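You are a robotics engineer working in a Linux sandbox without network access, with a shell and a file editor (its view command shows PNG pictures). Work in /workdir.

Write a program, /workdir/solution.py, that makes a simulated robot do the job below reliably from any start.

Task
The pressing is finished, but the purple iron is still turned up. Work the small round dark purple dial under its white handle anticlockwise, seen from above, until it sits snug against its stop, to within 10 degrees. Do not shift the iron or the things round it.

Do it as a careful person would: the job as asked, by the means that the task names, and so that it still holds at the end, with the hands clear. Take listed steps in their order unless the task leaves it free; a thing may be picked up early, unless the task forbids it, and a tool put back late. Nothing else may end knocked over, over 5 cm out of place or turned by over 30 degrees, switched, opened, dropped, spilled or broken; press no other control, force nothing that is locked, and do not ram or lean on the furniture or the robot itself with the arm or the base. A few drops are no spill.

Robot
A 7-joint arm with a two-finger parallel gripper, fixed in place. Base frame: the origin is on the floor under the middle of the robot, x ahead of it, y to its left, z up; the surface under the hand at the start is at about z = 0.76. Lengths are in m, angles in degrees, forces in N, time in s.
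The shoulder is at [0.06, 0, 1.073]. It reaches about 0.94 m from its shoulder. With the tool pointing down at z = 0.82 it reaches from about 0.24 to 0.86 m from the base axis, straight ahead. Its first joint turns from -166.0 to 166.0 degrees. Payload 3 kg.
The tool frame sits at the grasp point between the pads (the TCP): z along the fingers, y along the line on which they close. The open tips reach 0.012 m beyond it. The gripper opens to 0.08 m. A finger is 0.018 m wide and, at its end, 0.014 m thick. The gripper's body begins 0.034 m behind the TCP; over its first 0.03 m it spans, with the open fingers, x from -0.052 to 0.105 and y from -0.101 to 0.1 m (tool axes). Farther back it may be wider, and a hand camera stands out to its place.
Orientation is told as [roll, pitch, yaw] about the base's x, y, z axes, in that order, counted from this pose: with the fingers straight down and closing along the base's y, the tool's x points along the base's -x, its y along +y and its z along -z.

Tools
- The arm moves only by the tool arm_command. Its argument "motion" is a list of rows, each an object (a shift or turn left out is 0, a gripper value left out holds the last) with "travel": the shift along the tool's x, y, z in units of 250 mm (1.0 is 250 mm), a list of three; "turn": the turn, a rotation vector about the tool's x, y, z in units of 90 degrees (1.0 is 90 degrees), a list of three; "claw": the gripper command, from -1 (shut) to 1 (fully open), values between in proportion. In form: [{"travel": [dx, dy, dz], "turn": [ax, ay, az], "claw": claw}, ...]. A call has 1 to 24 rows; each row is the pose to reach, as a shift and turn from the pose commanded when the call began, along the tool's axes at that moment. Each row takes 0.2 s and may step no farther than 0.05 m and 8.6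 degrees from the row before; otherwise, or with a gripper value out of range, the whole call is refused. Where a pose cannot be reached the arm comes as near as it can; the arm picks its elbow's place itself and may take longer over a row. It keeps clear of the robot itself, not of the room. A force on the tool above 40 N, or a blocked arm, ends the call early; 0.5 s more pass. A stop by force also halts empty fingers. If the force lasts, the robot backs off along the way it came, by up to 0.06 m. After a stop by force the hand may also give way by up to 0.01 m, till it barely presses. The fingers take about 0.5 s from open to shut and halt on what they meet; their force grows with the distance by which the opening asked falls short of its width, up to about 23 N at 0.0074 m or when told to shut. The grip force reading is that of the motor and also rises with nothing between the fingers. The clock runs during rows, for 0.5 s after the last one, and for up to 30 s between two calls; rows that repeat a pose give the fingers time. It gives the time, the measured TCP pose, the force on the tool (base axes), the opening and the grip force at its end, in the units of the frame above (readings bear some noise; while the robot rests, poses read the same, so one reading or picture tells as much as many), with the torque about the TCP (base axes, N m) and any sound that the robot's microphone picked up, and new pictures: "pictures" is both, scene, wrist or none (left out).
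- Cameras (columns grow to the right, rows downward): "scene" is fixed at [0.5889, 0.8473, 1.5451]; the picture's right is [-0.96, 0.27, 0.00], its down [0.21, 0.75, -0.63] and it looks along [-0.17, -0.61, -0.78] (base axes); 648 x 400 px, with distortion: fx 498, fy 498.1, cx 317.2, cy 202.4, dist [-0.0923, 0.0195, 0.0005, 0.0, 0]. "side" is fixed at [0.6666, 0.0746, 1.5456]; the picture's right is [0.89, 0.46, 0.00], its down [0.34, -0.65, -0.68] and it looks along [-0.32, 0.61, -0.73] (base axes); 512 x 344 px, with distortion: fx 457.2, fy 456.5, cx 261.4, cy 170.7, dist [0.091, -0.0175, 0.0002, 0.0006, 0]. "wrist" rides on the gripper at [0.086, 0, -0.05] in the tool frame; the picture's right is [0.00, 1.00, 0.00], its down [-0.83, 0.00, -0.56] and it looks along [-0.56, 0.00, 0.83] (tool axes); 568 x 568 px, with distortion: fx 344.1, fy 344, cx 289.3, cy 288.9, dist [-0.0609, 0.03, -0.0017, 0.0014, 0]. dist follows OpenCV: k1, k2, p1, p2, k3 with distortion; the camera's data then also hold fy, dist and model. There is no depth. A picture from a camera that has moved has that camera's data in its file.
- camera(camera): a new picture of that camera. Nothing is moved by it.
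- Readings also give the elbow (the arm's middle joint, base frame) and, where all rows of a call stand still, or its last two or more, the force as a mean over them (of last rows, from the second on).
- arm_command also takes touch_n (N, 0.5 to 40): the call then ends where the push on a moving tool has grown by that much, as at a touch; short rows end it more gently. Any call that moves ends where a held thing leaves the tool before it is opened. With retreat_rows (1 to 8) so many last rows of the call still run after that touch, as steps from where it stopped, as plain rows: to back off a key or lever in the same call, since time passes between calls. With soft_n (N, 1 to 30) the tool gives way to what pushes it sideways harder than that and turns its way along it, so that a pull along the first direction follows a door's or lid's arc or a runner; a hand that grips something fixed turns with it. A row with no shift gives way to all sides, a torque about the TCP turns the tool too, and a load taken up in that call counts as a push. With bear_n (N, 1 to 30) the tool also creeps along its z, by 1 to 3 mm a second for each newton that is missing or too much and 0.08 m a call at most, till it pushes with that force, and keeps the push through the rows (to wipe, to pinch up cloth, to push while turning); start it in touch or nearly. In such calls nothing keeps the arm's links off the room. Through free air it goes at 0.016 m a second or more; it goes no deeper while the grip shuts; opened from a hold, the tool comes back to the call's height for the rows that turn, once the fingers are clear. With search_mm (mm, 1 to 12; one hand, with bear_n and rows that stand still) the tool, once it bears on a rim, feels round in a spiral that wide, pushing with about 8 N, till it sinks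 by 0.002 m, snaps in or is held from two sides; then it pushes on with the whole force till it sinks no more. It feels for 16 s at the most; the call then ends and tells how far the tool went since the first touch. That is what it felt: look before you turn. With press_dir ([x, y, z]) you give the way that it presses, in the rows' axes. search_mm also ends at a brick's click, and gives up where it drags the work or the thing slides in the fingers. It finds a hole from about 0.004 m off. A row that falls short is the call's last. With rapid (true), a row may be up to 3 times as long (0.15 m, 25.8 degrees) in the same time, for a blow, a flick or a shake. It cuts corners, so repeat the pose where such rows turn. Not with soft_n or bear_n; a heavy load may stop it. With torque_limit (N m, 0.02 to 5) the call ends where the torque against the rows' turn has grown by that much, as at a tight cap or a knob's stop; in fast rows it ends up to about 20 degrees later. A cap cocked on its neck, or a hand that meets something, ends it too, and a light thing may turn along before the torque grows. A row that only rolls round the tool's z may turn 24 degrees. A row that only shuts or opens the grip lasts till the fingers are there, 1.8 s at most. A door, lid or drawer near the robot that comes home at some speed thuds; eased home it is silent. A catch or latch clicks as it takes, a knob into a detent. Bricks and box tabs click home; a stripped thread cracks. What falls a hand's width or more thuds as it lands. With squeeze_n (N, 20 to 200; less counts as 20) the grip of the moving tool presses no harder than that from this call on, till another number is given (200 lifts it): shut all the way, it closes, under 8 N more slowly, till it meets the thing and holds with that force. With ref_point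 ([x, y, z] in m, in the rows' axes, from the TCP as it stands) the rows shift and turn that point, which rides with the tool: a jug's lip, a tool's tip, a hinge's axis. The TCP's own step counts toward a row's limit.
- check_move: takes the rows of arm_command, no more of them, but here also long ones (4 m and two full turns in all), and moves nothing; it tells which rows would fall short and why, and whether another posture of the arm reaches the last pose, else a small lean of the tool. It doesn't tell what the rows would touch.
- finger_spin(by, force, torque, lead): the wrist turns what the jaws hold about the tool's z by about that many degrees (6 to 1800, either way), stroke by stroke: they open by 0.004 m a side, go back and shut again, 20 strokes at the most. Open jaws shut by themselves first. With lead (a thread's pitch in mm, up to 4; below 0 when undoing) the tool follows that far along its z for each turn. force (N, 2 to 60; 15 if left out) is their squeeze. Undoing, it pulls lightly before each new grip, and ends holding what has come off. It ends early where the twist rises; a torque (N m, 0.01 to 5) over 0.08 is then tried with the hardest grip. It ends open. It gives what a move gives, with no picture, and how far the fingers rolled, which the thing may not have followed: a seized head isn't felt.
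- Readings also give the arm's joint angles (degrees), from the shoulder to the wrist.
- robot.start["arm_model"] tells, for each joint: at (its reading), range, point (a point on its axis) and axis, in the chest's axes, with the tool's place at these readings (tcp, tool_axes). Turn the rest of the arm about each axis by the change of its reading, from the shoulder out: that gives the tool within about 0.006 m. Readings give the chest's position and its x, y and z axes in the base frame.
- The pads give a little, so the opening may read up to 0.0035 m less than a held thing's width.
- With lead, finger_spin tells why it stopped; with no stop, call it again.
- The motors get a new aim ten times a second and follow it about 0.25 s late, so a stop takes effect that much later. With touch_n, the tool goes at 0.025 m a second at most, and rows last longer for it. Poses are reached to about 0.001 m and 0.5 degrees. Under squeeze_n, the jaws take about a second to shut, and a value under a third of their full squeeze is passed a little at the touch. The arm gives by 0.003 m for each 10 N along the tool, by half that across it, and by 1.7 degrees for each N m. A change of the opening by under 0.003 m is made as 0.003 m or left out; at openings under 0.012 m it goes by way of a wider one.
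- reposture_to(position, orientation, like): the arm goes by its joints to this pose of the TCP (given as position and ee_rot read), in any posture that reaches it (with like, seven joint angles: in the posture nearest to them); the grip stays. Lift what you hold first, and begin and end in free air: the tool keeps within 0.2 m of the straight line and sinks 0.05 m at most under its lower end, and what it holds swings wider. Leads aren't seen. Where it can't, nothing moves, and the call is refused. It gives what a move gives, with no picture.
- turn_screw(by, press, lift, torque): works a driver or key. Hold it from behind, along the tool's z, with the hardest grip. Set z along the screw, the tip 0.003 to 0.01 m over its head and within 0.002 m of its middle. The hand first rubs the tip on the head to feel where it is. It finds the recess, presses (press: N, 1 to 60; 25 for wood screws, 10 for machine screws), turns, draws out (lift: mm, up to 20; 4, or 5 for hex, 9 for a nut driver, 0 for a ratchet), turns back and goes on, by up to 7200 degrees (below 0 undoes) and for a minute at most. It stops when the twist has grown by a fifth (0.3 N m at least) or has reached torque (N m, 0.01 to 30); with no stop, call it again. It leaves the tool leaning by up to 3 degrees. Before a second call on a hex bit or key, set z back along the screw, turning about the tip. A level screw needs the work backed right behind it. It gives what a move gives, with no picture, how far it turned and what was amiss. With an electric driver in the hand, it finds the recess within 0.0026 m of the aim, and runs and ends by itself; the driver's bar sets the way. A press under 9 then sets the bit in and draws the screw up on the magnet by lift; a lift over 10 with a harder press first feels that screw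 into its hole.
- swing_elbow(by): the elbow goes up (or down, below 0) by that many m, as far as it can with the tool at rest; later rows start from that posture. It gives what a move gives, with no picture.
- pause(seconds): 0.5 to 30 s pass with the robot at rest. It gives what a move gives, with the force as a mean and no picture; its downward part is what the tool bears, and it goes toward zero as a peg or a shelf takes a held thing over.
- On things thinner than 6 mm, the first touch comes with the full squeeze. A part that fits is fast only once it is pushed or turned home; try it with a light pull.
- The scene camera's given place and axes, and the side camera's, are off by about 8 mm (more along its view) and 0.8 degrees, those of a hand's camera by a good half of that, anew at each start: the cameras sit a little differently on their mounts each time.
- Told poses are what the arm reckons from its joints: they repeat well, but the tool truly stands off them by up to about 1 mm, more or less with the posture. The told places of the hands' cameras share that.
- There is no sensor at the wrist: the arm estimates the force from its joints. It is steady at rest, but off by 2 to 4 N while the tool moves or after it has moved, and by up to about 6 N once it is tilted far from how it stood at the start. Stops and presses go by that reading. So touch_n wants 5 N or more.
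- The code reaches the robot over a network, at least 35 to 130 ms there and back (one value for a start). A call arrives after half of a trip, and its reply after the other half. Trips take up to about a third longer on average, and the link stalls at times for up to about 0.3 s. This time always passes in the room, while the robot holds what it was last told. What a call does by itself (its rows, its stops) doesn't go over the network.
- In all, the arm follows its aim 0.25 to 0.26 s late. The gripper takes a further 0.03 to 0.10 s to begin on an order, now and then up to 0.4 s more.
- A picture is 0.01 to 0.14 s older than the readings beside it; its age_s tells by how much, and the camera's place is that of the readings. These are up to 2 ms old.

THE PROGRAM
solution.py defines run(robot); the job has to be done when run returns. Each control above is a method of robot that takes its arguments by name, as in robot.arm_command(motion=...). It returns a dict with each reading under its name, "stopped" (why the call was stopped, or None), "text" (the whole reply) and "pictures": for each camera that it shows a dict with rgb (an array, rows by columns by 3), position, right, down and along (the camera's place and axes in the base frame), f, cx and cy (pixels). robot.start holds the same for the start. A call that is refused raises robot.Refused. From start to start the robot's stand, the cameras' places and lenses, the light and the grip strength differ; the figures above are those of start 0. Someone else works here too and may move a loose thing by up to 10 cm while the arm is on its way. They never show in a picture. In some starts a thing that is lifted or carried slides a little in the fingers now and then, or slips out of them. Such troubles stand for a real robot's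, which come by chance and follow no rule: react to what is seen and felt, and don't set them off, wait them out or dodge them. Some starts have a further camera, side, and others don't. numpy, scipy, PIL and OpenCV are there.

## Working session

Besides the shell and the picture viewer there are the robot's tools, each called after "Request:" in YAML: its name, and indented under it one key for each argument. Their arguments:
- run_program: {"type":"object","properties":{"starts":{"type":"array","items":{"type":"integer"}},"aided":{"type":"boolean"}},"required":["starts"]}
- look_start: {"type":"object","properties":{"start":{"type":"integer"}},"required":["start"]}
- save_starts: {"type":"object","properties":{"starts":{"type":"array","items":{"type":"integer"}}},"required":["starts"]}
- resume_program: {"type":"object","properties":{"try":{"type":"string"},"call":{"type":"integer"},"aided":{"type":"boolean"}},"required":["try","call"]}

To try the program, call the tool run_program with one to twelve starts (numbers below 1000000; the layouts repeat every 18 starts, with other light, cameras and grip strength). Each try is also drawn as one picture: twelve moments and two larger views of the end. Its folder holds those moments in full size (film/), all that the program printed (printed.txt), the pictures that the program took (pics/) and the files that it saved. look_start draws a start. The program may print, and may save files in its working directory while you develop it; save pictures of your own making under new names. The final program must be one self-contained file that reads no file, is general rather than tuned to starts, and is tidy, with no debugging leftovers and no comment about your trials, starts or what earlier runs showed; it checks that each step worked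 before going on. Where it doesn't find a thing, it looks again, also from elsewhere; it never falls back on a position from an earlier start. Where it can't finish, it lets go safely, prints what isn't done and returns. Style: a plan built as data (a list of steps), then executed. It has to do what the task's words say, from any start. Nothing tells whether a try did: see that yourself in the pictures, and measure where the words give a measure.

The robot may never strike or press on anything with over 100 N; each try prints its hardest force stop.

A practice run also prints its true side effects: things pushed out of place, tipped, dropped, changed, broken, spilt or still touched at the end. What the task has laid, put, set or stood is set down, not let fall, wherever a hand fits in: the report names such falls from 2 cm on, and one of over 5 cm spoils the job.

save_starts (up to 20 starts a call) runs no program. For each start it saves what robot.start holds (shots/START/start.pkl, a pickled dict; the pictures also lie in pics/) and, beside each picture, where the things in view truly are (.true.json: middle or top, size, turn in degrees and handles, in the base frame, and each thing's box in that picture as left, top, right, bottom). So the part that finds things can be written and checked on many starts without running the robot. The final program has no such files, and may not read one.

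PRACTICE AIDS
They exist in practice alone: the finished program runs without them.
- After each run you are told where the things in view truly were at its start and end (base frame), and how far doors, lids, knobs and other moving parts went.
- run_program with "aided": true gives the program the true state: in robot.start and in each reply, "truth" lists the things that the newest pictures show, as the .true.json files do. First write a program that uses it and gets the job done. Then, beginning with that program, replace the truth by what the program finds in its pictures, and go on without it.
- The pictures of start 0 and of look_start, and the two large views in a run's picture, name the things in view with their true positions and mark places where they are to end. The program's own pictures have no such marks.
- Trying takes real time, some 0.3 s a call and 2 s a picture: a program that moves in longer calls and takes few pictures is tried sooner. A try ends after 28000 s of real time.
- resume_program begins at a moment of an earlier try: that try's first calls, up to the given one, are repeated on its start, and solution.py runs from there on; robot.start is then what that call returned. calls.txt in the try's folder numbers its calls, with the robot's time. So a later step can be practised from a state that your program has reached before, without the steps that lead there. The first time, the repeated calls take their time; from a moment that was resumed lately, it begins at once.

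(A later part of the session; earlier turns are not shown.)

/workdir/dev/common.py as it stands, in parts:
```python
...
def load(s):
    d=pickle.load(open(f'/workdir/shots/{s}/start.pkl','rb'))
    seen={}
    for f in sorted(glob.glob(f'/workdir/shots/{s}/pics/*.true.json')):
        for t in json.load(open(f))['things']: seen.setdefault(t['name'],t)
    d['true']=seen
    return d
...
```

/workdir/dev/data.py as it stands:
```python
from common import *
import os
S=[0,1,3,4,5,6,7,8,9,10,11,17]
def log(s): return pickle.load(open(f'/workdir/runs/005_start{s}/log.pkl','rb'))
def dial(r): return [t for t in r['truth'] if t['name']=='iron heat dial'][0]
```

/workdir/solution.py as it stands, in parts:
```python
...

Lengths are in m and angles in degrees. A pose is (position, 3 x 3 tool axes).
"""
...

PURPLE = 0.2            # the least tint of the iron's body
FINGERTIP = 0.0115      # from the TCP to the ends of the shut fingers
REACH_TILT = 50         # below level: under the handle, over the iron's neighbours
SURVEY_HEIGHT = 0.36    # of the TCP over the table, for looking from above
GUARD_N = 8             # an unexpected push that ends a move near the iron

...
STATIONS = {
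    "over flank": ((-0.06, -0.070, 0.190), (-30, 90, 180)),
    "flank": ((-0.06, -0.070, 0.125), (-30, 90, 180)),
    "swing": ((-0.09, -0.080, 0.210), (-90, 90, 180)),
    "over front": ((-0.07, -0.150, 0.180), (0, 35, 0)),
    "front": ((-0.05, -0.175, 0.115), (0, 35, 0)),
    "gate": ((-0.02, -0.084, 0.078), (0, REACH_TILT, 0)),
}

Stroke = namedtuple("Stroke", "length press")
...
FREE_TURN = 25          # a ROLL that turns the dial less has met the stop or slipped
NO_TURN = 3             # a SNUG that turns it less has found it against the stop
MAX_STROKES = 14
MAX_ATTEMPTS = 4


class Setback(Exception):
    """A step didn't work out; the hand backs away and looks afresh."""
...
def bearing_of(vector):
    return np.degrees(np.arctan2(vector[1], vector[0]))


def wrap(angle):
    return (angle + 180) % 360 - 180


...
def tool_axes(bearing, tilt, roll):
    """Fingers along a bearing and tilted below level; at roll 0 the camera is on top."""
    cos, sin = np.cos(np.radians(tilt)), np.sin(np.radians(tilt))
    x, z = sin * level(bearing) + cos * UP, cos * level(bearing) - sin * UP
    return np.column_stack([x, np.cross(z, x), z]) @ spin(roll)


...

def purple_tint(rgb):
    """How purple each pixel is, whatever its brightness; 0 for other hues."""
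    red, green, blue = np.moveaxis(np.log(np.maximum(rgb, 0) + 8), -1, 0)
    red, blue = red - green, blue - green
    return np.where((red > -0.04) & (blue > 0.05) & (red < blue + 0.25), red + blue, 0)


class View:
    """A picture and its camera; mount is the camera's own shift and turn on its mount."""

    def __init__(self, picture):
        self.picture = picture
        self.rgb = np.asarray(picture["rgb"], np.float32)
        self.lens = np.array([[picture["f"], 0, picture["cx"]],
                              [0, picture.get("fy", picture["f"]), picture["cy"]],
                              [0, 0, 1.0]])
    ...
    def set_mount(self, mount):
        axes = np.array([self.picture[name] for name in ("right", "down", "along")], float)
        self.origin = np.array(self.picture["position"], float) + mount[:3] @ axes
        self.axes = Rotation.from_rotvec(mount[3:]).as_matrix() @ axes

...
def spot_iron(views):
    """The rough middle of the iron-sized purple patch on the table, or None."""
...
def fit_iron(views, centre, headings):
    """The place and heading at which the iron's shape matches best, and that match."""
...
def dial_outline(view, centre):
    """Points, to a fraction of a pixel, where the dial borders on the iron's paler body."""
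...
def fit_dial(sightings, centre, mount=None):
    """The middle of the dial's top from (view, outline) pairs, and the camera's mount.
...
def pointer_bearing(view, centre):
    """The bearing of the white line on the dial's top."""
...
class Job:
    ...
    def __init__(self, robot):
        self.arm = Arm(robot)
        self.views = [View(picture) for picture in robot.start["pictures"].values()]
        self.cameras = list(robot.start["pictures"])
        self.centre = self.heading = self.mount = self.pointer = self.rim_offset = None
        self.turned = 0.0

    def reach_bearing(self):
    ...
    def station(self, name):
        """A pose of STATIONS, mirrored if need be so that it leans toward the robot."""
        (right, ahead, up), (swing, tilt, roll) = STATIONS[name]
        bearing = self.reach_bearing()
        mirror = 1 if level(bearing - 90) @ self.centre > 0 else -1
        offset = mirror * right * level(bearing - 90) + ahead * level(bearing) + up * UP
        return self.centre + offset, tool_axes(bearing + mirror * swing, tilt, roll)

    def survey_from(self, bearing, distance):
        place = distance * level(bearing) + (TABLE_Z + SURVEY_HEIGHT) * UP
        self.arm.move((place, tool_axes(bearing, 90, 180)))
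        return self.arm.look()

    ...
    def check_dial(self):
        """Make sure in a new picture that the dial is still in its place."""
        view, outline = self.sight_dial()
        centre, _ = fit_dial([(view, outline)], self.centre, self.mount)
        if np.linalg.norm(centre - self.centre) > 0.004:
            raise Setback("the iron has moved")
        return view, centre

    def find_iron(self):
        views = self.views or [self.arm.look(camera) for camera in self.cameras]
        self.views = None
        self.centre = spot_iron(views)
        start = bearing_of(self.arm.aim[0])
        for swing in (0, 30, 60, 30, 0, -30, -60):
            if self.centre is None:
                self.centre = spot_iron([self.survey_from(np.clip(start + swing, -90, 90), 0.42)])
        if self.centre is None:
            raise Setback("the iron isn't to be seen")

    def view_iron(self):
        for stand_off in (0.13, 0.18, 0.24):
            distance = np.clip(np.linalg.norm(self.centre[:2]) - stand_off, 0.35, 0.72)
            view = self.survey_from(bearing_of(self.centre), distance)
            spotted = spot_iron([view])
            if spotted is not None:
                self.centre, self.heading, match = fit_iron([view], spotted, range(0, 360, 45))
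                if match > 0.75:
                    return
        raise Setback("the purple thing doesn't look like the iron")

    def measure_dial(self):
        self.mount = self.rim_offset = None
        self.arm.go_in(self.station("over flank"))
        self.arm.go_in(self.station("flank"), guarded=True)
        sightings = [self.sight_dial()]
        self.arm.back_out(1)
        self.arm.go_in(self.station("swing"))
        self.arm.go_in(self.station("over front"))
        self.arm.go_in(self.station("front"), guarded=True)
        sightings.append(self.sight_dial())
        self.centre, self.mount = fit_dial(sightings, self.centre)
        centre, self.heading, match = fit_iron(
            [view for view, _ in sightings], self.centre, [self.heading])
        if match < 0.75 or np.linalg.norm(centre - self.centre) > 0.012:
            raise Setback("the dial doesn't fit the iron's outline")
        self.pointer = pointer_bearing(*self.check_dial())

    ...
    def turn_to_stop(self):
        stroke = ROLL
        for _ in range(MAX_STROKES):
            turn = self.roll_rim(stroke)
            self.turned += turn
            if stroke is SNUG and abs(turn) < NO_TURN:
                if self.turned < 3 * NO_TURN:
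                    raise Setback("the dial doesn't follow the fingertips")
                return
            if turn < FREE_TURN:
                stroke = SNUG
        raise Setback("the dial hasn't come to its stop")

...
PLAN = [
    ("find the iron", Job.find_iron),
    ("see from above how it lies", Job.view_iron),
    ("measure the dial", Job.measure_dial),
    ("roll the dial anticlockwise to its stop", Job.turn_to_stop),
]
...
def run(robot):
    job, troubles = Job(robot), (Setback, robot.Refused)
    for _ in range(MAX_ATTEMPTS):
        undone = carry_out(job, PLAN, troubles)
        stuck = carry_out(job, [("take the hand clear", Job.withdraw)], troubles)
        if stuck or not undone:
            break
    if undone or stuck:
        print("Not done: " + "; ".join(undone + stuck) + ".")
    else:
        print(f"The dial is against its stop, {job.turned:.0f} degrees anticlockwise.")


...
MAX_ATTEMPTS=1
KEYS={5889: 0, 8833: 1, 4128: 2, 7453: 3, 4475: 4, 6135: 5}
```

Request:
run_program:
  starts: [0,1,2,3,4,5]
  aided: true

```text
start 0: the program ran to its end; ended at 94 s after 59 calls; force stops 0; side effects: none; picture: runs/007_start0/film.png
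truly, at the start (base frame, m): iron heat dial middle [0.565, 0.53, 0.844], turned to 120.0 degrees (shut 0.0, open 270.0); spray bottle trigger middle [0.248, 0.453, 0.935], turned to -0.0 degrees (shut 0.0, open 20.0); spray bottle middle [0.285, 0.453, 0.87], turned 0.0 degrees; hand vacuum power button middle [0.594, 0.368, 0.912], slid to -0.0 (shut 0.0, open 0.002); hand vacuum middle [0.514, 0.368, 0.836], turned 0.0 degrees; brown gift box lid middle [0.275, 0.57, 0.79], turned -90.0 degrees; ink pad lid middle [0.223, 0.368, 0.762], turned to 180.0 degrees (shut 0.0, open 180.0); rubber stamp middle [0.155, 0.46, 0.799], turned -10.0 degrees; brown gift box middle [0.275, 0.57, 0.777], turned -90.0 degrees; iron middle [0.55, 0.53, 0.841], turned 0.0 degrees; ink pad middle [0.149, 0.368, 0.766], turned -90.0 degrees; silicone iron rest middle [0.55, 0.53, 0.762], turned -90.0 degrees
truly, at the end (base frame, m): iron heat dial middle [0.566, 0.532, 0.844], turned to 0.0 degrees (shut 0.0, open 270.0); hand vacuum power button middle [0.594, 0.368, 0.912], slid to -0.0 (shut 0.0, open 0.002); spray bottle trigger middle [0.248, 0.453, 0.935], turned to -0.0 degrees (shut 0.0, open 20.0); hand vacuum middle [0.514, 0.368, 0.836], turned 0.0 degrees; spray bottle middle [0.285, 0.453, 0.87], turned 0.0 degrees; iron middle [0.551, 0.531, 0.841], turned 0.0 degrees; silicone iron rest middle [0.551, 0.531, 0.762], turned -90.0 degrees; brown gift box lid middle [0.275, 0.57, 0.79], turned -90.0 degrees; brown gift box middle [0.275, 0.57, 0.777], turned -90.0 degrees; ink pad lid middle [0.223, 0.368, 0.762], turned to 180.0 degrees (shut 0.0, open 180.0)
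truly, parts that move: iron heat dial turns from 0 (shut) to 270 (open) degrees: 120 at the start, 0 to 120.4 on the way, 0 at the end; spray bottle trigger turns from 0 (shut) to 20 (open) degrees: -0 at the start, -0 to -0 on the way, -0 at the end; hand vacuum power button slides from 0 (shut) to 2 (open) mm: -0 at the start, -0 to -0 on the way, -0 at the end; ink pad lid turns from 0 (shut) to 180 (open) degrees: 180 at the start, 180 to 180 on the way, 180 at the end; desk lamp switch slides from 0 (shut) to 2 (open) mm: -0 at the start, -0 to -0 on the way, -0 at the end
err [-0.7  1.3 -0.2] off (-6, 0)
0.02 rim -0.3 turn 48.5 now 66.1 [0.565, 0.53, 0.844]
0.02 rim 0.2 turn 53.0 now 8.9 [0.565, 0.531, 0.844]
0.02 rim -0.2 turn 9.5 now 0.0 [0.565, 0.531, 0.844]
0.01 rim 0.2 turn -0.5 now 0.0 [0.566, 0.532, 0.844]
The dial is against its stop, 110 degrees anticlockwise.

start 1: the program ran to its end; ended at 98 s after 58 calls; force stops 0; side effects: none; picture: runs/007_start1/film.png
truly, at the start (base frame, m): iron heat dial middle [0.665, 0.53, 0.844], turned to 120.0 degrees (shut 0.0, open 270.0); spray bottle trigger middle [0.348, 0.453, 0.935], turned to -0.0 degrees (shut 0.0, open 20.0); spray bottle middle [0.385, 0.453, 0.87], turned 0.0 degrees; rubber stamp middle [0.255, 0.46, 0.799], turned -10.0 degrees; brown gift box lid middle [0.375, 0.57, 0.79], turned -90.0 degrees; ink pad middle [0.249, 0.368, 0.766], turned -90.0 degrees; ink pad lid middle [0.323, 0.368, 0.762], turned to 180.0 degrees (shut 0.0, open 180.0); order card middle [0.245, 0.575, 0.76], turned -93.0 degrees; brown gift box middle [0.375, 0.57, 0.777], turned -90.0 degrees
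truly, at the end (base frame, m): iron heat dial middle [0.667, 0.531, 0.844], turned to 0.0 degrees (shut 0.0, open 270.0); hand vacuum power button middle [0.694, 0.368, 0.912], slid to -0.0 (shut 0.0, open 0.002); spray bottle trigger middle [0.348, 0.453, 0.935], turned to -0.0 degrees (shut 0.0, open 20.0); hand vacuum middle [0.614, 0.368, 0.836], turned 0.0 degrees; spray bottle middle [0.385, 0.453, 0.87], turned 0.0 degrees; iron middle [0.652, 0.531, 0.841], turned 0.0 degrees; silicone iron rest middle [0.651, 0.531, 0.762], turned -90.0 degrees; brown gift box lid middle [0.375, 0.57, 0.79], turned -90.0 degrees; brown gift box middle [0.375, 0.57, 0.777], turned -90.0 degrees; ink pad lid middle [0.323, 0.368, 0.762], turned to 180.0 degrees (shut 0.0, open 180.0)
truly, parts that move: iron heat dial turns from 0 (shut) to 270 (open) degrees: 120 at the start, 0 to 120.6 on the way, 0 at the end; spray bottle trigger turns from 0 (shut) to 20 (open) degrees: -0 at the start, -0 to -0 on the way, -0 at the end; ink pad lid turns from 0 (shut) to 180 (open) degrees: 180 at the start, 180 to 180 on the way, 180 at the end; hand vacuum power button slides from 0 (shut) to 2 (open) mm: -0 at the start, -0 to -0 on the way, -0 at the end; desk lamp switch slides from 0 (shut) to 2 (open) mm: -0 at the start, -0 to -0 on the way, -0 at the end
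err [-1.2  1.9 -1. ] off (6, 0)
0.02 rim -0.4 turn 53.5 now 61.8 [0.665, 0.53, 0.844]
0.02 rim -0.7 turn 60.5 now 0.0 [0.665, 0.53, 0.844]
0.02 rim -0.1 turn 0.0 now 0.0 [0.666, 0.531, 0.844]
0.01 rim -0.3 turn 0.0 now 0.0 [0.667, 0.531, 0.844]
The dial is against its stop, 114 degrees anticlockwise.

start 2: the program ran to its end; ended at 94 s after 58 calls; force stops 0; side effects: none; picture: runs/007_start2/film.png
truly, at the start (base frame, m): iron heat dial middle [0.615, 0.48, 0.844], turned to 120.0 degrees (shut 0.0, open 270.0); spray bottle trigger middle [0.298, 0.403, 0.935], turned to -0.0 degrees (shut 0.0, open 20.0); hand vacuum power button middle [0.644, 0.318, 0.912], slid to -0.0 (shut 0.0, open 0.002); spray bottle middle [0.335, 0.403, 0.87], turned 0.0 degrees; hand vacuum middle [0.564, 0.318, 0.836], turned 0.0 degrees; ink pad lid middle [0.273, 0.318, 0.762], turned to 180.0 degrees (shut 0.0, open 180.0); ink pad middle [0.199, 0.318, 0.766], turned -90.0 degrees; rubber stamp middle [0.205, 0.41, 0.799], turned -10.0 degrees; brown gift box lid middle [0.325, 0.52, 0.79], turned -90.0 degrees; brown gift box middle [0.325, 0.52, 0.777], turned -90.0 degrees; iron middle [0.6, 0.48, 0.841], turned 0.0 degrees
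truly, at the end (base frame, m): iron heat dial middle [0.616, 0.481, 0.844], turned to 0.0 degrees (shut 0.0, open 270.0); hand vacuum power button middle [0.644, 0.318, 0.912], slid to -0.0 (shut 0.0, open 0.002); spray bottle trigger middle [0.298, 0.403, 0.935], turned to -0.0 degrees (shut 0.0, open 20.0); hand vacuum middle [0.564, 0.318, 0.836], turned 0.0 degrees; spray bottle middle [0.335, 0.403, 0.87], turned 0.0 degrees; iron middle [0.601, 0.481, 0.841], turned 0.0 degrees; silicone iron rest middle [0.6, 0.481, 0.762], turned -90.0 degrees; brown gift box lid middle [0.325, 0.52, 0.79], turned -90.0 degrees; brown gift box middle [0.325, 0.52, 0.777], turned -90.0 degrees; ink pad lid middle [0.273, 0.318, 0.762], turned to 180.0 degrees (shut 0.0, open 180.0)
truly, parts that move: iron heat dial turns from 0 (shut) to 270 (open) degrees: 120 at the start, 0 to 120.4 on the way, 0 at the end; spray bottle trigger turns from 0 (shut) to 20 (open) degrees: -0 at the start, -0 to -0 on the way, -0 at the end; hand vacuum power button slides from 0 (shut) to 2 (open) mm: -0 at the start, -0 to -0 on the way, -0 at the end; ink pad lid turns from 0 (shut) to 180 (open) degrees: 180 at the start, 180 to 180 on the way, 180 at the end; desk lamp switch slides from 0 (shut) to 2 (open) mm: -0 at the start, -0 to -0 on the way, -0 at the end
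err [-0.3  1.6 -1.6] off (-4, 4)
0.02 rim -0.4 turn 48.0 now 65.3 [0.615, 0.48, 0.844]
0.02 rim 0.4 turn 52.0 now 8.7 [0.615, 0.48, 0.844]
0.02 rim -0.0 turn 8.0 now 0.0 [0.616, 0.481, 0.844]
0.01 rim -0.4 turn 1.0 now 0.0 [0.616, 0.481, 0.844]
The dial is against its stop, 109 degrees anticlockwise.

start 3: the program ran to its end; ended at 94 s after 59 calls; force stops 0; side effects: none; picture: runs/007_start3/film.png
truly, at the start (base frame, m): iron heat dial middle [0.565, 0.53, 0.844], turned to 120.0 degrees (shut 0.0, open 270.0); spray bottle trigger middle [0.248, 0.453, 0.935], turned to -0.0 degrees (shut 0.0, open 20.0); spray bottle middle [0.285, 0.453, 0.87], turned 0.0 degrees; ink pad lid middle [0.223, 0.368, 0.762], turned to 180.0 degrees (shut 0.0, open 180.0); hand vacuum power button middle [0.594, 0.368, 0.912], slid to -0.0 (shut 0.0, open 0.002); ink pad middle [0.149, 0.368, 0.766], turned -90.0 degrees; rubber stamp middle [0.155, 0.46, 0.799], turned -10.0 degrees
truly, at the end (base frame, m): iron heat dial middle [0.566, 0.531, 0.844], turned to 0.0 degrees (shut 0.0, open 270.0); hand vacuum power button middle [0.594, 0.368, 0.912], slid to -0.0 (shut 0.0, open 0.002); spray bottle trigger middle [0.248, 0.453, 0.935], turned to -0.0 degrees (shut 0.0, open 20.0); hand vacuum middle [0.514, 0.368, 0.836], turned 0.0 degrees; spray bottle middle [0.285, 0.453, 0.87], turned 0.0 degrees; iron middle [0.551, 0.531, 0.841], turned 0.0 degrees; silicone iron rest middle [0.551, 0.53, 0.762], turned -90.0 degrees; brown gift box lid middle [0.275, 0.57, 0.79], turned -90.0 degrees; brown gift box middle [0.275, 0.57, 0.777], turned -90.0 degrees
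truly, parts that move: iron heat dial turns from 0 (shut) to 270 (open) degrees: 120 at the start, -0 to 121.3 on the way, 0 at the end; spray bottle trigger turns from 0 (shut) to 20 (open) degrees: -0 at the start, -0 to -0 on the way, -0 at the end; ink pad lid turns from 0 (shut) to 180 (open) degrees: 180 at the start, 180 to 180 on the way, 180 at the end; hand vacuum power button slides from 0 (shut) to 2 (open) mm: -0 at the start, -0 to -0 on the way, -0 at the end; desk lamp switch slides from 0 (shut) to 2 (open) mm: -0 at the start, -0 to -0 on the way, -0 at the end
err [-0.7  1.4  0.1] off (4, -4)
0.02 rim -0.2 turn 50.0 now 65.9 [0.565, 0.53, 0.844]
0.02 rim 0.2 turn 54.0 now 10.0 [0.565, 0.53, 0.844]
0.02 rim -0.0 turn 10.5 now -0.0 [0.566, 0.531, 0.844]
0.01 rim 0.8 turn -0.5 now 0.0 [0.566, 0.531, 0.844]
The dial is against its stop, 114 degrees anticlockwise.

start 4: the program ran to its end; ended at 100 s after 60 calls; force stops 0; side effects: none; picture: runs/007_start4/film.png
truly, at the start (base frame, m): iron heat dial middle [0.665, 0.53, 0.844], turned to 120.0 degrees (shut 0.0, open 270.0); spray bottle trigger middle [0.348, 0.453, 0.935], turned to -0.0 degrees (shut 0.0, open 20.0); spray bottle middle [0.385, 0.453, 0.87], turned 0.0 degrees; rubber stamp middle [0.255, 0.46, 0.799], turned -10.0 degrees; ink pad middle [0.249, 0.368, 0.766], turned -90.0 degrees; ink pad lid middle [0.323, 0.368, 0.762], turned to 180.0 degrees (shut 0.0, open 180.0); brown gift box lid middle [0.375, 0.57, 0.79], turned -90.0 degrees
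truly, at the end (base frame, m): iron heat dial middle [0.666, 0.531, 0.844], turned to 0.0 degrees (shut 0.0, open 270.0); hand vacuum power button middle [0.694, 0.368, 0.912], slid to -0.0 (shut 0.0, open 0.002); spray bottle trigger middle [0.348, 0.453, 0.935], turned to -0.0 degrees (shut 0.0, open 20.0); hand vacuum middle [0.614, 0.368, 0.836], turned 0.0 degrees; spray bottle middle [0.385, 0.453, 0.87], turned 0.0 degrees; iron middle [0.651, 0.531, 0.841], turned 0.0 degrees; silicone iron rest middle [0.651, 0.531, 0.762], turned -90.0 degrees; brown gift box lid middle [0.375, 0.57, 0.79], turned -90.0 degrees; brown gift box middle [0.375, 0.57, 0.777], turned -90.0 degrees; ink pad lid middle [0.323, 0.368, 0.762], turned to 180.0 degrees (shut 0.0, open 180.0)
truly, parts that move: iron heat dial turns from 0 (shut) to 270 (open) degrees: 120 at the start, 0 to 120 on the way, 0 at the end; spray bottle trigger turns from 0 (shut) to 20 (open) degrees: -0 at the start, -0 to -0 on the way, -0 at the end; ink pad lid turns from 0 (shut) to 180 (open) degrees: 180 at the start, 180 to 180 on the way, 180 at the end; hand vacuum power button slides from 0 (shut) to 2 (open) mm: -0 at the start, -0 to -0 on the way, -0 at the end; desk lamp switch slides from 0 (shut) to 2 (open) mm: -0 at the start, -0 to -0 on the way, -0 at the end
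err [-1.9  2.1 -0.7] off (-8, 0)
0.02 rim -0.3 turn 49.0 now 66.3 [0.665, 0.53, 0.844]
0.02 rim 0.1 turn 54.0 now 9.5 [0.665, 0.53, 0.844]
0.02 rim 0.4 turn 10.0 now 0.0 [0.666, 0.531, 0.844]
0.01 rim 0.8 turn -0.5 now 0.0 [0.666, 0.531, 0.844]
The dial is against its stop, 112 degrees anticlockwise.

start 5: the program ran to its end; ended at 100 s after 59 calls; force stops 0; side effects: none; picture: runs/007_start5/film.png
truly, at the start (base frame, m): iron heat dial middle [0.615, 0.48, 0.844], turned to 120.0 degrees (shut 0.0, open 270.0); spray bottle trigger middle [0.298, 0.403, 0.935], turned to -0.0 degrees (shut 0.0, open 20.0); spray bottle middle [0.335, 0.403, 0.87], turned 0.0 degrees; hand vacuum power button middle [0.644, 0.318, 0.912], slid to -0.0 (shut 0.0, open 0.002); ink pad lid middle [0.273, 0.318, 0.762], turned to 180.0 degrees (shut 0.0, open 180.0); ink pad middle [0.199, 0.318, 0.766], turned -90.0 degrees; rubber stamp middle [0.205, 0.41, 0.799], turned -10.0 degrees; hand vacuum middle [0.564, 0.318, 0.836], turned 0.0 degrees; brown gift box lid middle [0.325, 0.52, 0.79], turned -90.0 degrees
truly, at the end (base frame, m): iron heat dial middle [0.616, 0.481, 0.844], turned to 0.0 degrees (shut 0.0, open 270.0); hand vacuum power button middle [0.644, 0.318, 0.912], slid to -0.0 (shut 0.0, open 0.002); spray bottle trigger middle [0.298, 0.403, 0.935], turned to -0.0 degrees (shut 0.0, open 20.0); hand vacuum middle [0.564, 0.318, 0.836], turned 0.0 degrees; spray bottle middle [0.335, 0.403, 0.87], turned 0.0 degrees; iron middle [0.601, 0.481, 0.841], turned 0.0 degrees; silicone iron rest middle [0.601, 0.48, 0.762], turned -90.0 degrees; brown gift box lid middle [0.325, 0.52, 0.79], turned -90.0 degrees; brown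 gift box middle [0.325, 0.52, 0.777], turned -90.0 degrees; ink pad lid middle [0.273, 0.318, 0.762], turned to 180.0 degrees (shut 0.0, open 180.0)
truly, parts that move: iron heat dial turns from 0 (shut) to 270 (open) degrees: 120 at the start, 0 to 120 on the way, 0 at the end; spray bottle trigger turns from 0 (shut) to 20 (open) degrees: -0 at the start, -0 to -0 on the way, -0 at the end; hand vacuum power button slides from 0 (shut) to 2 (open) mm: -0 at the start, -0 to -0 on the way, -0 at the end; ink pad lid turns from 0 (shut) to 180 (open) degrees: 180 at the start, 180 to 180 on the way, 180 at the end; desk lamp switch slides from 0 (shut) to 2 (open) mm: -0 at the start, -0 to -0 on the way, -0 at the end
err [-0.3 -0.1  0.8] off (8, 0)
0.02 rim 0.8 turn 51.0 now 64.8 [0.615, 0.48, 0.844]
0.02 rim 1.4 turn 52.5 now 9.3 [0.615, 0.48, 0.844]
0.02 rim 0.9 turn 9.0 now 0.0 [0.616, 0.481, 0.844]
0.01 rim 0.5 turn 1.5 now 0.0 [0.616, 0.481, 0.844]
The dial is against its stop, 114 degrees anticlockwise.
```

```bash
cd /workdir && cp dev/sol_v2.py solution.py
```

```text
(no output)
```

Request:
save_starts:
  starts: [100,101,102,103,104,105,106,107,108,109,110,111,112,113,114,115,116,117,118,119]

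```text
shots/100: start.pkl, pics/000_scene.true.json, pics/000_wrist.true.json, pics/000_side.true.json
shots/101: start.pkl, pics/000_scene.true.json, pics/000_wrist.true.json, pics/000_side.true.json
shots/102: start.pkl, pics/000_scene.true.json, pics/000_wrist.true.json, pics/000_side.true.json
shots/103: start.pkl, pics/000_scene.true.json, pics/000_wrist.true.json, pics/000_side.true.json
shots/104: start.pkl, pics/000_scene.true.json, pics/000_wrist.true.json, pics/000_side.true.json
shots/105: start.pkl, pics/000_scene.true.json, pics/000_wrist.true.json, pics/000_side.true.json
shots/106: start.pkl, pics/000_scene.true.json, pics/000_wrist.true.json, pics/000_side.true.json
shots/107: start.pkl, pics/000_scene.true.json, pics/000_wrist.true.json, pics/000_side.true.json
shots/108: start.pkl, pics/000_scene.true.json, pics/000_wrist.true.json, pics/000_side.true.json
shots/109: start.pkl, pics/000_scene.true.json, pics/000_wrist.true.json, pics/000_side.true.json
shots/110: start.pkl, pics/000_scene.true.json, pics/000_wrist.true.json, pics/000_side.true.json
shots/111: start.pkl, pics/000_scene.true.json, pics/000_wrist.true.json, pics/000_side.true.json
shots/112: start.pkl, pics/000_scene.true.json, pics/000_wrist.true.json, pics/000_side.true.json
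shots/113: start.pkl, pics/000_scene.true.json, pics/000_wrist.true.json, pics/000_side.true.json
shots/114: start.pkl, pics/000_scene.true.json, pics/000_wrist.true.json, pics/000_side.true.json
shots/115: start.pkl, pics/000_scene.true.json, pics/000_wrist.true.json, pics/000_side.true.json
shots/116: start.pkl, pics/000_scene.true.json, pics/000_wrist.true.json, pics/000_side.true.json
shots/117: start.pkl, pics/000_scene.true.json, pics/000_wrist.true.json, pics/000_side.true.json
shots/118: start.pkl, pics/000_scene.true.json, pics/000_wrist.true.json, pics/000_side.true.json
shots/119: start.pkl, pics/000_scene.true.json, pics/000_wrist.true.json, pics/000_side.true.json
```

Request:
save_starts:
  starts: [120,121,122,123,124,125,126,127,128,129,130,131,132,133,134,135,136,137,138,139]

```text
shots/120: start.pkl, pics/000_scene.true.json, pics/000_wrist.true.json, pics/000_side.true.json
shots/121: start.pkl, pics/000_scene.true.json, pics/000_wrist.true.json, pics/000_side.true.json
shots/122: start.pkl, pics/000_scene.true.json, pics/000_wrist.true.json, pics/000_side.true.json
shots/123: start.pkl, pics/000_scene.true.json, pics/000_wrist.true.json, pics/000_side.true.json
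shots/124: start.pkl, pics/000_scene.true.json, pics/000_wrist.true.json, pics/000_side.true.json
shots/125: start.pkl, pics/000_scene.true.json, pics/000_wrist.true.json, pics/000_side.true.json
shots/126: start.pkl, pics/000_scene.true.json, pics/000_wrist.true.json, pics/000_side.true.json
shots/127: start.pkl, pics/000_scene.true.json, pics/000_wrist.true.json, pics/000_side.true.json
shots/128: start.pkl, pics/000_scene.true.json, pics/000_wrist.true.json, pics/000_side.true.json
shots/129: start.pkl, pics/000_scene.true.json, pics/000_wrist.true.json, pics/000_side.true.json
shots/130: start.pkl, pics/000_scene.true.json, pics/000_wrist.true.json, pics/000_side.true.json
shots/131: start.pkl, pics/000_scene.true.json, pics/000_wrist.true.json, pics/000_side.true.json
shots/132: start.pkl, pics/000_scene.true.json, pics/000_wrist.true.json, pics/000_side.true.json
shots/133: start.pkl, pics/000_scene.true.json, pics/000_wrist.true.json, pics/000_side.true.json
shots/134: start.pkl, pics/000_scene.true.json, pics/000_wrist.true.json, pics/000_side.true.json
shots/135: start.pkl, pics/000_scene.true.json, pics/000_wrist.true.json, pics/000_side.true.json
shots/136: start.pkl, pics/000_scene.true.json, pics/000_wrist.true.json, pics/000_side.true.json
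shots/137: start.pkl, pics/000_scene.true.json, pics/000_wrist.true.json, pics/000_side.true.json
shots/138: start.pkl, pics/000_scene.true.json, pics/000_wrist.true.json, pics/000_side.true.json
shots/139: start.pkl, pics/000_scene.true.json, pics/000_wrist.true.json, pics/000_side.true.json
```

Request:
save_starts:
  starts: [140,141,142,143,144,145,146,147,148,149,150,151,152,153,154,155,156,157,158,159]

```text
shots/140: start.pkl, pics/000_scene.true.json, pics/000_wrist.true.json, pics/000_side.true.json
shots/141: start.pkl, pics/000_scene.true.json, pics/000_wrist.true.json, pics/000_side.true.json
shots/142: start.pkl, pics/000_scene.true.json, pics/000_wrist.true.json, pics/000_side.true.json
shots/143: start.pkl, pics/000_scene.true.json, pics/000_wrist.true.json, pics/000_side.true.json
shots/144: start.pkl, pics/000_scene.true.json, pics/000_wrist.true.json, pics/000_side.true.json
shots/145: start.pkl, pics/000_scene.true.json, pics/000_wrist.true.json, pics/000_side.true.json
shots/146: start.pkl, pics/000_scene.true.json, pics/000_wrist.true.json, pics/000_side.true.json
shots/147: start.pkl, pics/000_scene.true.json, pics/000_wrist.true.json, pics/000_side.true.json
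shots/148: start.pkl, pics/000_scene.true.json, pics/000_wrist.true.json, pics/000_side.true.json
shots/149: start.pkl, pics/000_scene.true.json, pics/000_wrist.true.json, pics/000_side.true.json
shots/150: start.pkl, pics/000_scene.true.json, pics/000_wrist.true.json, pics/000_side.true.json
shots/151: start.pkl, pics/000_scene.true.json, pics/000_wrist.true.json, pics/000_side.true.json
shots/152: start.pkl, pics/000_scene.true.json, pics/000_wrist.true.json, pics/000_side.true.json
shots/153: start.pkl, pics/000_scene.true.json, pics/000_wrist.true.json, pics/000_side.true.json
shots/154: start.pkl, pics/000_scene.true.json, pics/000_wrist.true.json, pics/000_side.true.json
shots/155: start.pkl, pics/000_scene.true.json, pics/000_wrist.true.json, pics/000_side.true.json
shots/156: start.pkl, pics/000_scene.true.json, pics/000_wrist.true.json, pics/000_side.true.json
shots/157: start.pkl, pics/000_scene.true.json, pics/000_wrist.true.json, pics/000_side.true.json
shots/158: start.pkl, pics/000_scene.true.json, pics/000_wrist.true.json, pics/000_side.true.json
shots/159: start.pkl, pics/000_scene.true.json, pics/000_wrist.true.json, pics/000_side.true.json
```

```bash
cd /workdir/dev && cat > cast.py <<'E'
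import sys; sys.path.insert(0,'/workdir')
from data import *
import solution as so
rows=[];ims={}
for s in list(range(18))+list(range(100,160)):
    d=load(s);D=np.array(d['true']['iron heat dial']['centre'])
    V={k:so.View(p) for k,p in d['pictures'].items()}
    c=so.spot_iron(list(V.values())); c2=so.spot_iron([V['scene'],V['wrist']])
    v=V['wrist']; L=np.log(cv2.GaussianBlur(v.rgb,(0,0),2)+8)
    r,b=L[...,0]-L[...,1],L[...,2]-L[...,1]
    # white fingers
    m=np.zeros(r.shape,bool); m[500:560,:70]=1; m[500:560,-70:]=1
    m&=(v.rgb[...,1]>70)&(v.rgb.max(2)<250)
    sharp=cv2.Laplacian(cv2.GaussianBlur(v.rgb[...,1],(0,0),1),cv2.CV_32F).std()
    noise=np.median(np.abs(v.rgb[...,1]-cv2.medianBlur(v.rgb[...,1],3)).reshape(-1,8).mean(1))
    rows.append([s,*np.round(D[:2],3),np.linalg.norm((c-D)[:2]),np.linalg.norm((c2-D)[:2]),np.median(r[m]),np.median(b[m]),v.rgb.mean(),sharp,noise,v.purple.mean(),len(V)])
    ims[s]=v.rgb
R=np.array(rows); np.set_printoptions(suppress=True,precision=3,linewidth=200)
print(np.unique(R[:,1:3],axis=0))
names='s x y err err2 r b mean sharp noise purple n'.split()
for j in range(3,12):
    o=np.argsort(R[:,j]); print(names[j],[(int(R[i,0]),round(R[i,j],3)) for i in o[:3]],'...',[(int(R[i,0]),round(R[i,j],3)) for i in o[-3:]])
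t=R[:,5]+R[:,6];o=np.argsort(t); print('tint',[(int(R[i,0]),round(t[i],3)) for i in o[:4]],[(int(R[i,0]),round(t[i],3)) for i in o[-4:]])
E
python cast.py | sed 's/np.float64//g'
```

```text
[[0.565 0.53 ]
 [0.615 0.48 ]
 [0.665 0.53 ]]
err [(100, (0.004)), (146, (0.004)), (131, (0.005))] ... [(104, (0.029)), (132, (0.03)), (106, (0.031))]
err2 [(17, (0.003)), (146, (0.004)), (109, (0.004))] ... [(132, (0.053)), (103, (0.053)), (104, (0.056))]
r [(148, (-0.105)), (141, (-0.095)), (123, (-0.078))] ... [(105, (0.054)), (116, (0.07)), (134, (0.09))]
b [(5, (-0.096)), (110, (-0.08)), (101, (-0.065))] ... [(123, (0.054)), (146, (0.062)), (142, (0.071))]
mean [(102, (73.478)), (135, (81.49)), (2, (82.403))] ... [(149, (137.393)), (112, (142.154)), (107, (147.003))]
sharp [(108, (2.478)), (119, (2.484)), (117, (2.733))] ... [(139, (5.465)), (107, (5.517)), (149, (5.855))]
noise [(1, (0.375)), (5, (0.375)), (16, (0.375))] ... [(110, (1.375)), (125, (1.5)), (149, (1.5))]
purple [(104, (0.0)), (17, (0.0)), (137, (0.0))] ... [(123, (0.034)), (2, (0.035)), (134, (0.036))]
n [(0, (3.0)), (1, (3.0)), (2, (3.0))] ... [(157, (3.0)), (158, (3.0)), (159, (3.0))]
tint [(124, (-0.083)), (110, (-0.066)), (101, (-0.061)), (5, (-0.06))] [(106, (0.031)), (116, (0.033)), (105, (0.054)), (134, (0.059))]
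```

```bash
cd /workdir && cmp solution.py dev/sol_v2.py && echo same && cd dev && cat > stress.py <<'E'
import sys,copy; sys.path.insert(0,'/workdir')
from data import *
import solution as so
rng=np.random.default_rng(0)
def alter(p,g,blur,noise):
    p=dict(p); im=p['rgb'].astype(np.float32)
    if blur: im=cv2.GaussianBlur(im,(0,0),blur)
    im=im*g+rng.normal(0,noise,im.shape); p['rgb']=np.clip(im,0,255).astype(np.uint8); return p
ax=so.tool_axes(90,50,0)
cases={'plain':([1,1,1],0,0),'r-.13':([.87,1,1],0,0),'b-.13':([1,1,.87],0,0),'g+.08':([1,1.08,1],0,0),'g-.07':([1,.93,1],0,0),'r+b-':([1.12,1,.9],0,0),'r-b+':([.88,1,1.1],0,0),
 'dark':([.55]*3,0,3),'bright':([1.4]*3,0,0),'blur':([1,1,1],1.3,0),'noise':([1,1,1],0,7)}
Ls={s:log(s) for s in S}
for name,(g,bl,no) in cases.items():
    fails=[];E=[];Mm=[];P=[]
    for s in S:
        L=Ls[s];D=np.array(dial(L[0][1])['centre'])+[0,0,.005]
        V=[so.View(alter(r['pictures']['wrist'],np.array(g),bl,no)) for _,r in L[:8]]
        try:
            st='over'; sp=so.spot_iron([V[1]])
            if sp is None: raise so.Setback('nospot')
            c,h,m=so.fit_iron([V[1]],sp,range(0,360,45)); Mm.append(m)
            st='dial'; sg=[(V[k],so.dial_outline(V[k],c)) for k in (2,3)]
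            c2,mt=so.fit_dial(sg,c); E.append(np.abs((c2-D)@ax*1000).max())
            for k in (3,4,5,6,7):
                st=f'check{k}';V[k].set_mount(mt); c4,_=so.fit_dial([(V[k],so.dial_outline(V[k],c2))],c2,mt)
                if k!=4: P.append(so.wrap(so.pointer_bearing(V[k],c4)-(180-dial(L[k][1])['now'])))
        except so.Setback as e: fails.append((s,st,str(e)[:22]))
    print(name,'match>=%.2f'%min(Mm,default=0),'err<=%.1f'%max(E,default=0),'ptr %.0f..%.0f'%(min(P,default=0),max(P,default=0)),fails,flush=True)
E
python stress.py
```

```text
same
plain match>=0.84 err<=2.5 ptr -7..3 []
r-.13 match>=0.48 err<=2.6 ptr -7..2 [(0, 'over', 'nospot'), (4, 'dial', 'too little of the dial'), (5, 'over', 'nospot'), (6, 'dial', 'too little of the dial'), (7, 'over', 'nospot'), (9, 'check4', 'too little of the dial'), (10, 'check4', 'too little of the dial')]
b-.13 match>=0.56 err<=2.3 ptr -4..2 [(4, 'check4', 'too little of the dial'), (5, 'over', 'nospot'), (7, 'over', 'nospot'), (9, 'check4', 'too little of the dial'), (10, 'check4', 'too little of the dial'), (11, 'check4', 'too little of the dial')]
g+.08 match>=0.56 err<=2.4 ptr -4..2 [(4, 'check4', 'too little of the dial'), (5, 'over', 'nospot'), (7, 'over', 'nospot'), (9, 'check4', 'too little of the dial'), (10, 'check4', 'too little of the dial')]
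g-.07 match>=0.78 err<=3.0 ptr -7..4 []
r+b- match>=0.71 err<=2.7 ptr -6..2 []
r-b+ match>=0.54 err<=2.7 ptr -6..3 [(0, 'over', 'nospot'), (4, 'dial', 'too little of the dial'), (6, 'check5', 'too little of the dial'), (7, 'over', 'nospot')]
dark match>=0.83 err<=2.5 ptr -7..2 []
bright match>=0.69 err<=2.4 ptr -6..3 []
blur match>=0.83 err<=2.5 ptr -8..3 []
noise match>=0.84 err<=2.8 ptr -7..4 []
```

```bash
cd /workdir && python - <<'E'
t=open('solution.py').read()
old=t[t.index("def purple_tint(rgb):"):t.index("class View:")]
new='''def colour_cast(rgb, hues):
    """The hue that the picture gives to the room's many grey and white things."""
    hues, cast = hues[(rgb.min(2) > 30) & (rgb.max(2) < 245)][::7], np.zeros(2)
    for reach in (0.20, 0.14, 0.10, 0.08):
        greys = hues[np.linalg.norm(hues - cast, axis=1) < reach]
        if len(greys) > 200:
            cast = np.median(greys, 0)
    return cast


def purple_tint(rgb):
    """How purple each pixel is, whatever its brightness; 0 for other hues."""
    logs = np.log(rgb + 8)
    hues = logs[..., ::2] - logs[..., 1:2]
    red, blue = np.moveaxis(hues - colour_cast(rgb, hues), -1, 0)
    return np.where((red > -0.02) & (blue > 0.05) & (red < blue + 0.2), red + blue, 0)


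'''
t=t.replace(old,new).replace("PURPLE = 0.2            #","PURPLE = 0.17           #")
open('solution.py','w').write(t)
E
cd dev && python stress.py && cat > cast2.py <<'E'
import sys; sys.path.insert(0,'/workdir')
from data import *
import solution as so
E=[];F=[]
for s in list(range(18))+list(range(100,160)):
    d=load(s);D=np.array(d['true']['iron heat dial']['centre'])
    V={k:so.View(p) for k,p in d['pictures'].items()}
    e=[]
    for cams in (['scene','wrist','side'],['scene','wrist'],['scene'],['side']):
        c=so.spot_iron([V[k] for k in cams]); e.append(9 if c is None else np.linalg.norm((c-D)[:2]))
    E.append(e)
E=np.array(E);print(np.round(E.max(0),3),(E>.06).sum(0))
E
python cast2.py
```

```text
plain match>=0.86 err<=2.6 ptr -7..4 []
r-.13 match>=0.86 err<=2.6 ptr -7..4 []
b-.13 match>=0.86 err<=2.6 ptr -7..4 []
g+.08 match>=0.86 err<=2.6 ptr -7..4 []
g-.07 match>=0.86 err<=2.6 ptr -7..4 []
r+b- match>=0.86 err<=2.6 ptr -7..4 []
r-b+ match>=0.56 err<=2.6 ptr -7..4 [(6, 'check4', 'too little of the dial')]
dark match>=0.86 err<=2.6 ptr -7..3 []
bright match>=0.72 err<=2.4 ptr -7..4 []
blur match>=0.85 err<=2.7 ptr -8..4 []
noise match>=0.83 err<=2.8 ptr -7..4 []
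[0.031 0.057 0.068 0.047] [0 0 1 0]
```

```bash
cd /workdir && python - <<'E'
t=open('solution.py').read()
def rep(a,b):
    global t
    assert t.count(a)==1,(a,t.count(a)); t=t.replace(a,b)
rep('''    "gate": ((-0.02, -0.084, 0.078), (0, REACH_TILT, 0)),
}
''','''    "gate": ((-0.02, -0.088, 0.078), (0, REACH_TILT, 0)),
}
# Each new attempt shifts these poses, so as to look from elsewhere.
SIDESTEPS = [(0, 0, 0), (-0.03, -0.012, 0.012), (-0.015, -0.025, 0.03), (-0.04, 0, 0)]
''')
rep("NO_TURN = 3             #","NO_TURN = 5             #")
rep("MAX_STROKES = 14\nMAX_ATTEMPTS = 4\n","MAX_STROKES = 12\n")
rep("GUARD_N = 8 ","LEAST_MATCH = 0.6       # of the iron's shape with the purple in a picture\nAIM_TOLERANCE = 0.006   # by this much the dial may be off and still be met\nGUARD_N = 8 ")
rep("if match > 0.75:","if match > LEAST_MATCH:")
rep("if match < 0.75 or","if match < LEAST_MATCH or")
rep("np.linalg.norm(centre - self.centre) > 0.004:","np.linalg.norm(centre - self.centre) > AIM_TOLERANCE:")
rep("        self.turned = 0.0\n","        self.sidestep = SIDESTEPS[0]\n        self.turned = 0.0\n")
rep('''        (right, ahead, up), (swing, tilt, roll) = STATIONS[name]
''','''        place, (swing, tilt, roll) = STATIONS[name]
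        right, ahead, up = np.add(place, self.sidestep)
''')
rep('''    for _ in range(MAX_ATTEMPTS):
        undone''','''    for sidestep in SIDESTEPS:
        job.sidestep = sidestep
        undone''')
rep('''        self.centre = spot_iron(views)
        start = bearing_of(self.arm.aim[0])
        for swing in (0, 30, 60, 30, 0, -30, -60):
            if self.centre is None:
                self.centre = spot_iron([self.survey_from(np.clip(start + swing, -90, 90), 0.42)])
        if self.centre is None:
            raise Setback("the iron isn't to be seen")
''','''        self.centre = spot_iron(views)
        sweep = list(np.clip(bearing_of(self.arm.aim[0]) + np.array(SWEEP), -90, 90))
        while self.centre is None:
            if not sweep:
                raise Setback("the iron isn't to be seen")
            self.centre = spot_iron([self.survey_from(sweep.pop(0), SWEEP_RADIUS)])
''')
rep("LEAST_MATCH = 0.6 ","SWEEP, SWEEP_RADIUS = (0, 30, 0, -30, -60, -30, 0), 0.42    # the hand's search round the base\nLEAST_MATCH = 0.6 ")
rep("if self.turned < 3 * NO_TURN:","if self.turned < 2 * NO_TURN:")
open('solution.py','w').write(t)
open('dev/sol_v3.py','w').write(t)
import pickle,numpy as np
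keys={}
for i,s in enumerate([148,141,134,124,110,102]):
    d=pickle.load(open(f'shots/{s}/start.pkl','rb')); keys[int(np.asarray(d['pictures']['scene']['position'])[0]*1e4+.5)]=i
patch='''

_run=run
def run(robot):
    case=KEYS[int(np.asarray(robot.start['pictures']['scene']['position'])[0]*1e4+.5)]
    print('case',case); n=[0]
    def fault(job):
        n[0]+=1
        if case==0 and n[0]==1: job.centre=job.centre+[-.06,0.03,0]
        if case==1 and n[0]<=2: raise Setback('injected')
        if case==2 and n[0]<=3: raise Setback('injected')
        if case==4 and n[0]==1: job.centre=job.centre+[-.03,0.0,0]
        if case==5 and n[0]==1: job.centre=job.centre+[0.0,0.012,0]
    PLAN.insert(3 if case>=4 else 2,('fault',fault))
    if case==3:
        for p in robot.start['pictures'].values(): p['rgb']=p['rgb']*0
    _run(robot)
'''
open('solution.py','w').write(t+patch+f'KEYS={keys}\n'); print(keys)
E
```

```text
{5535: 0, 8569: 1, 5979: 2, -117: 3, 7622: 4, 6080: 5}
```

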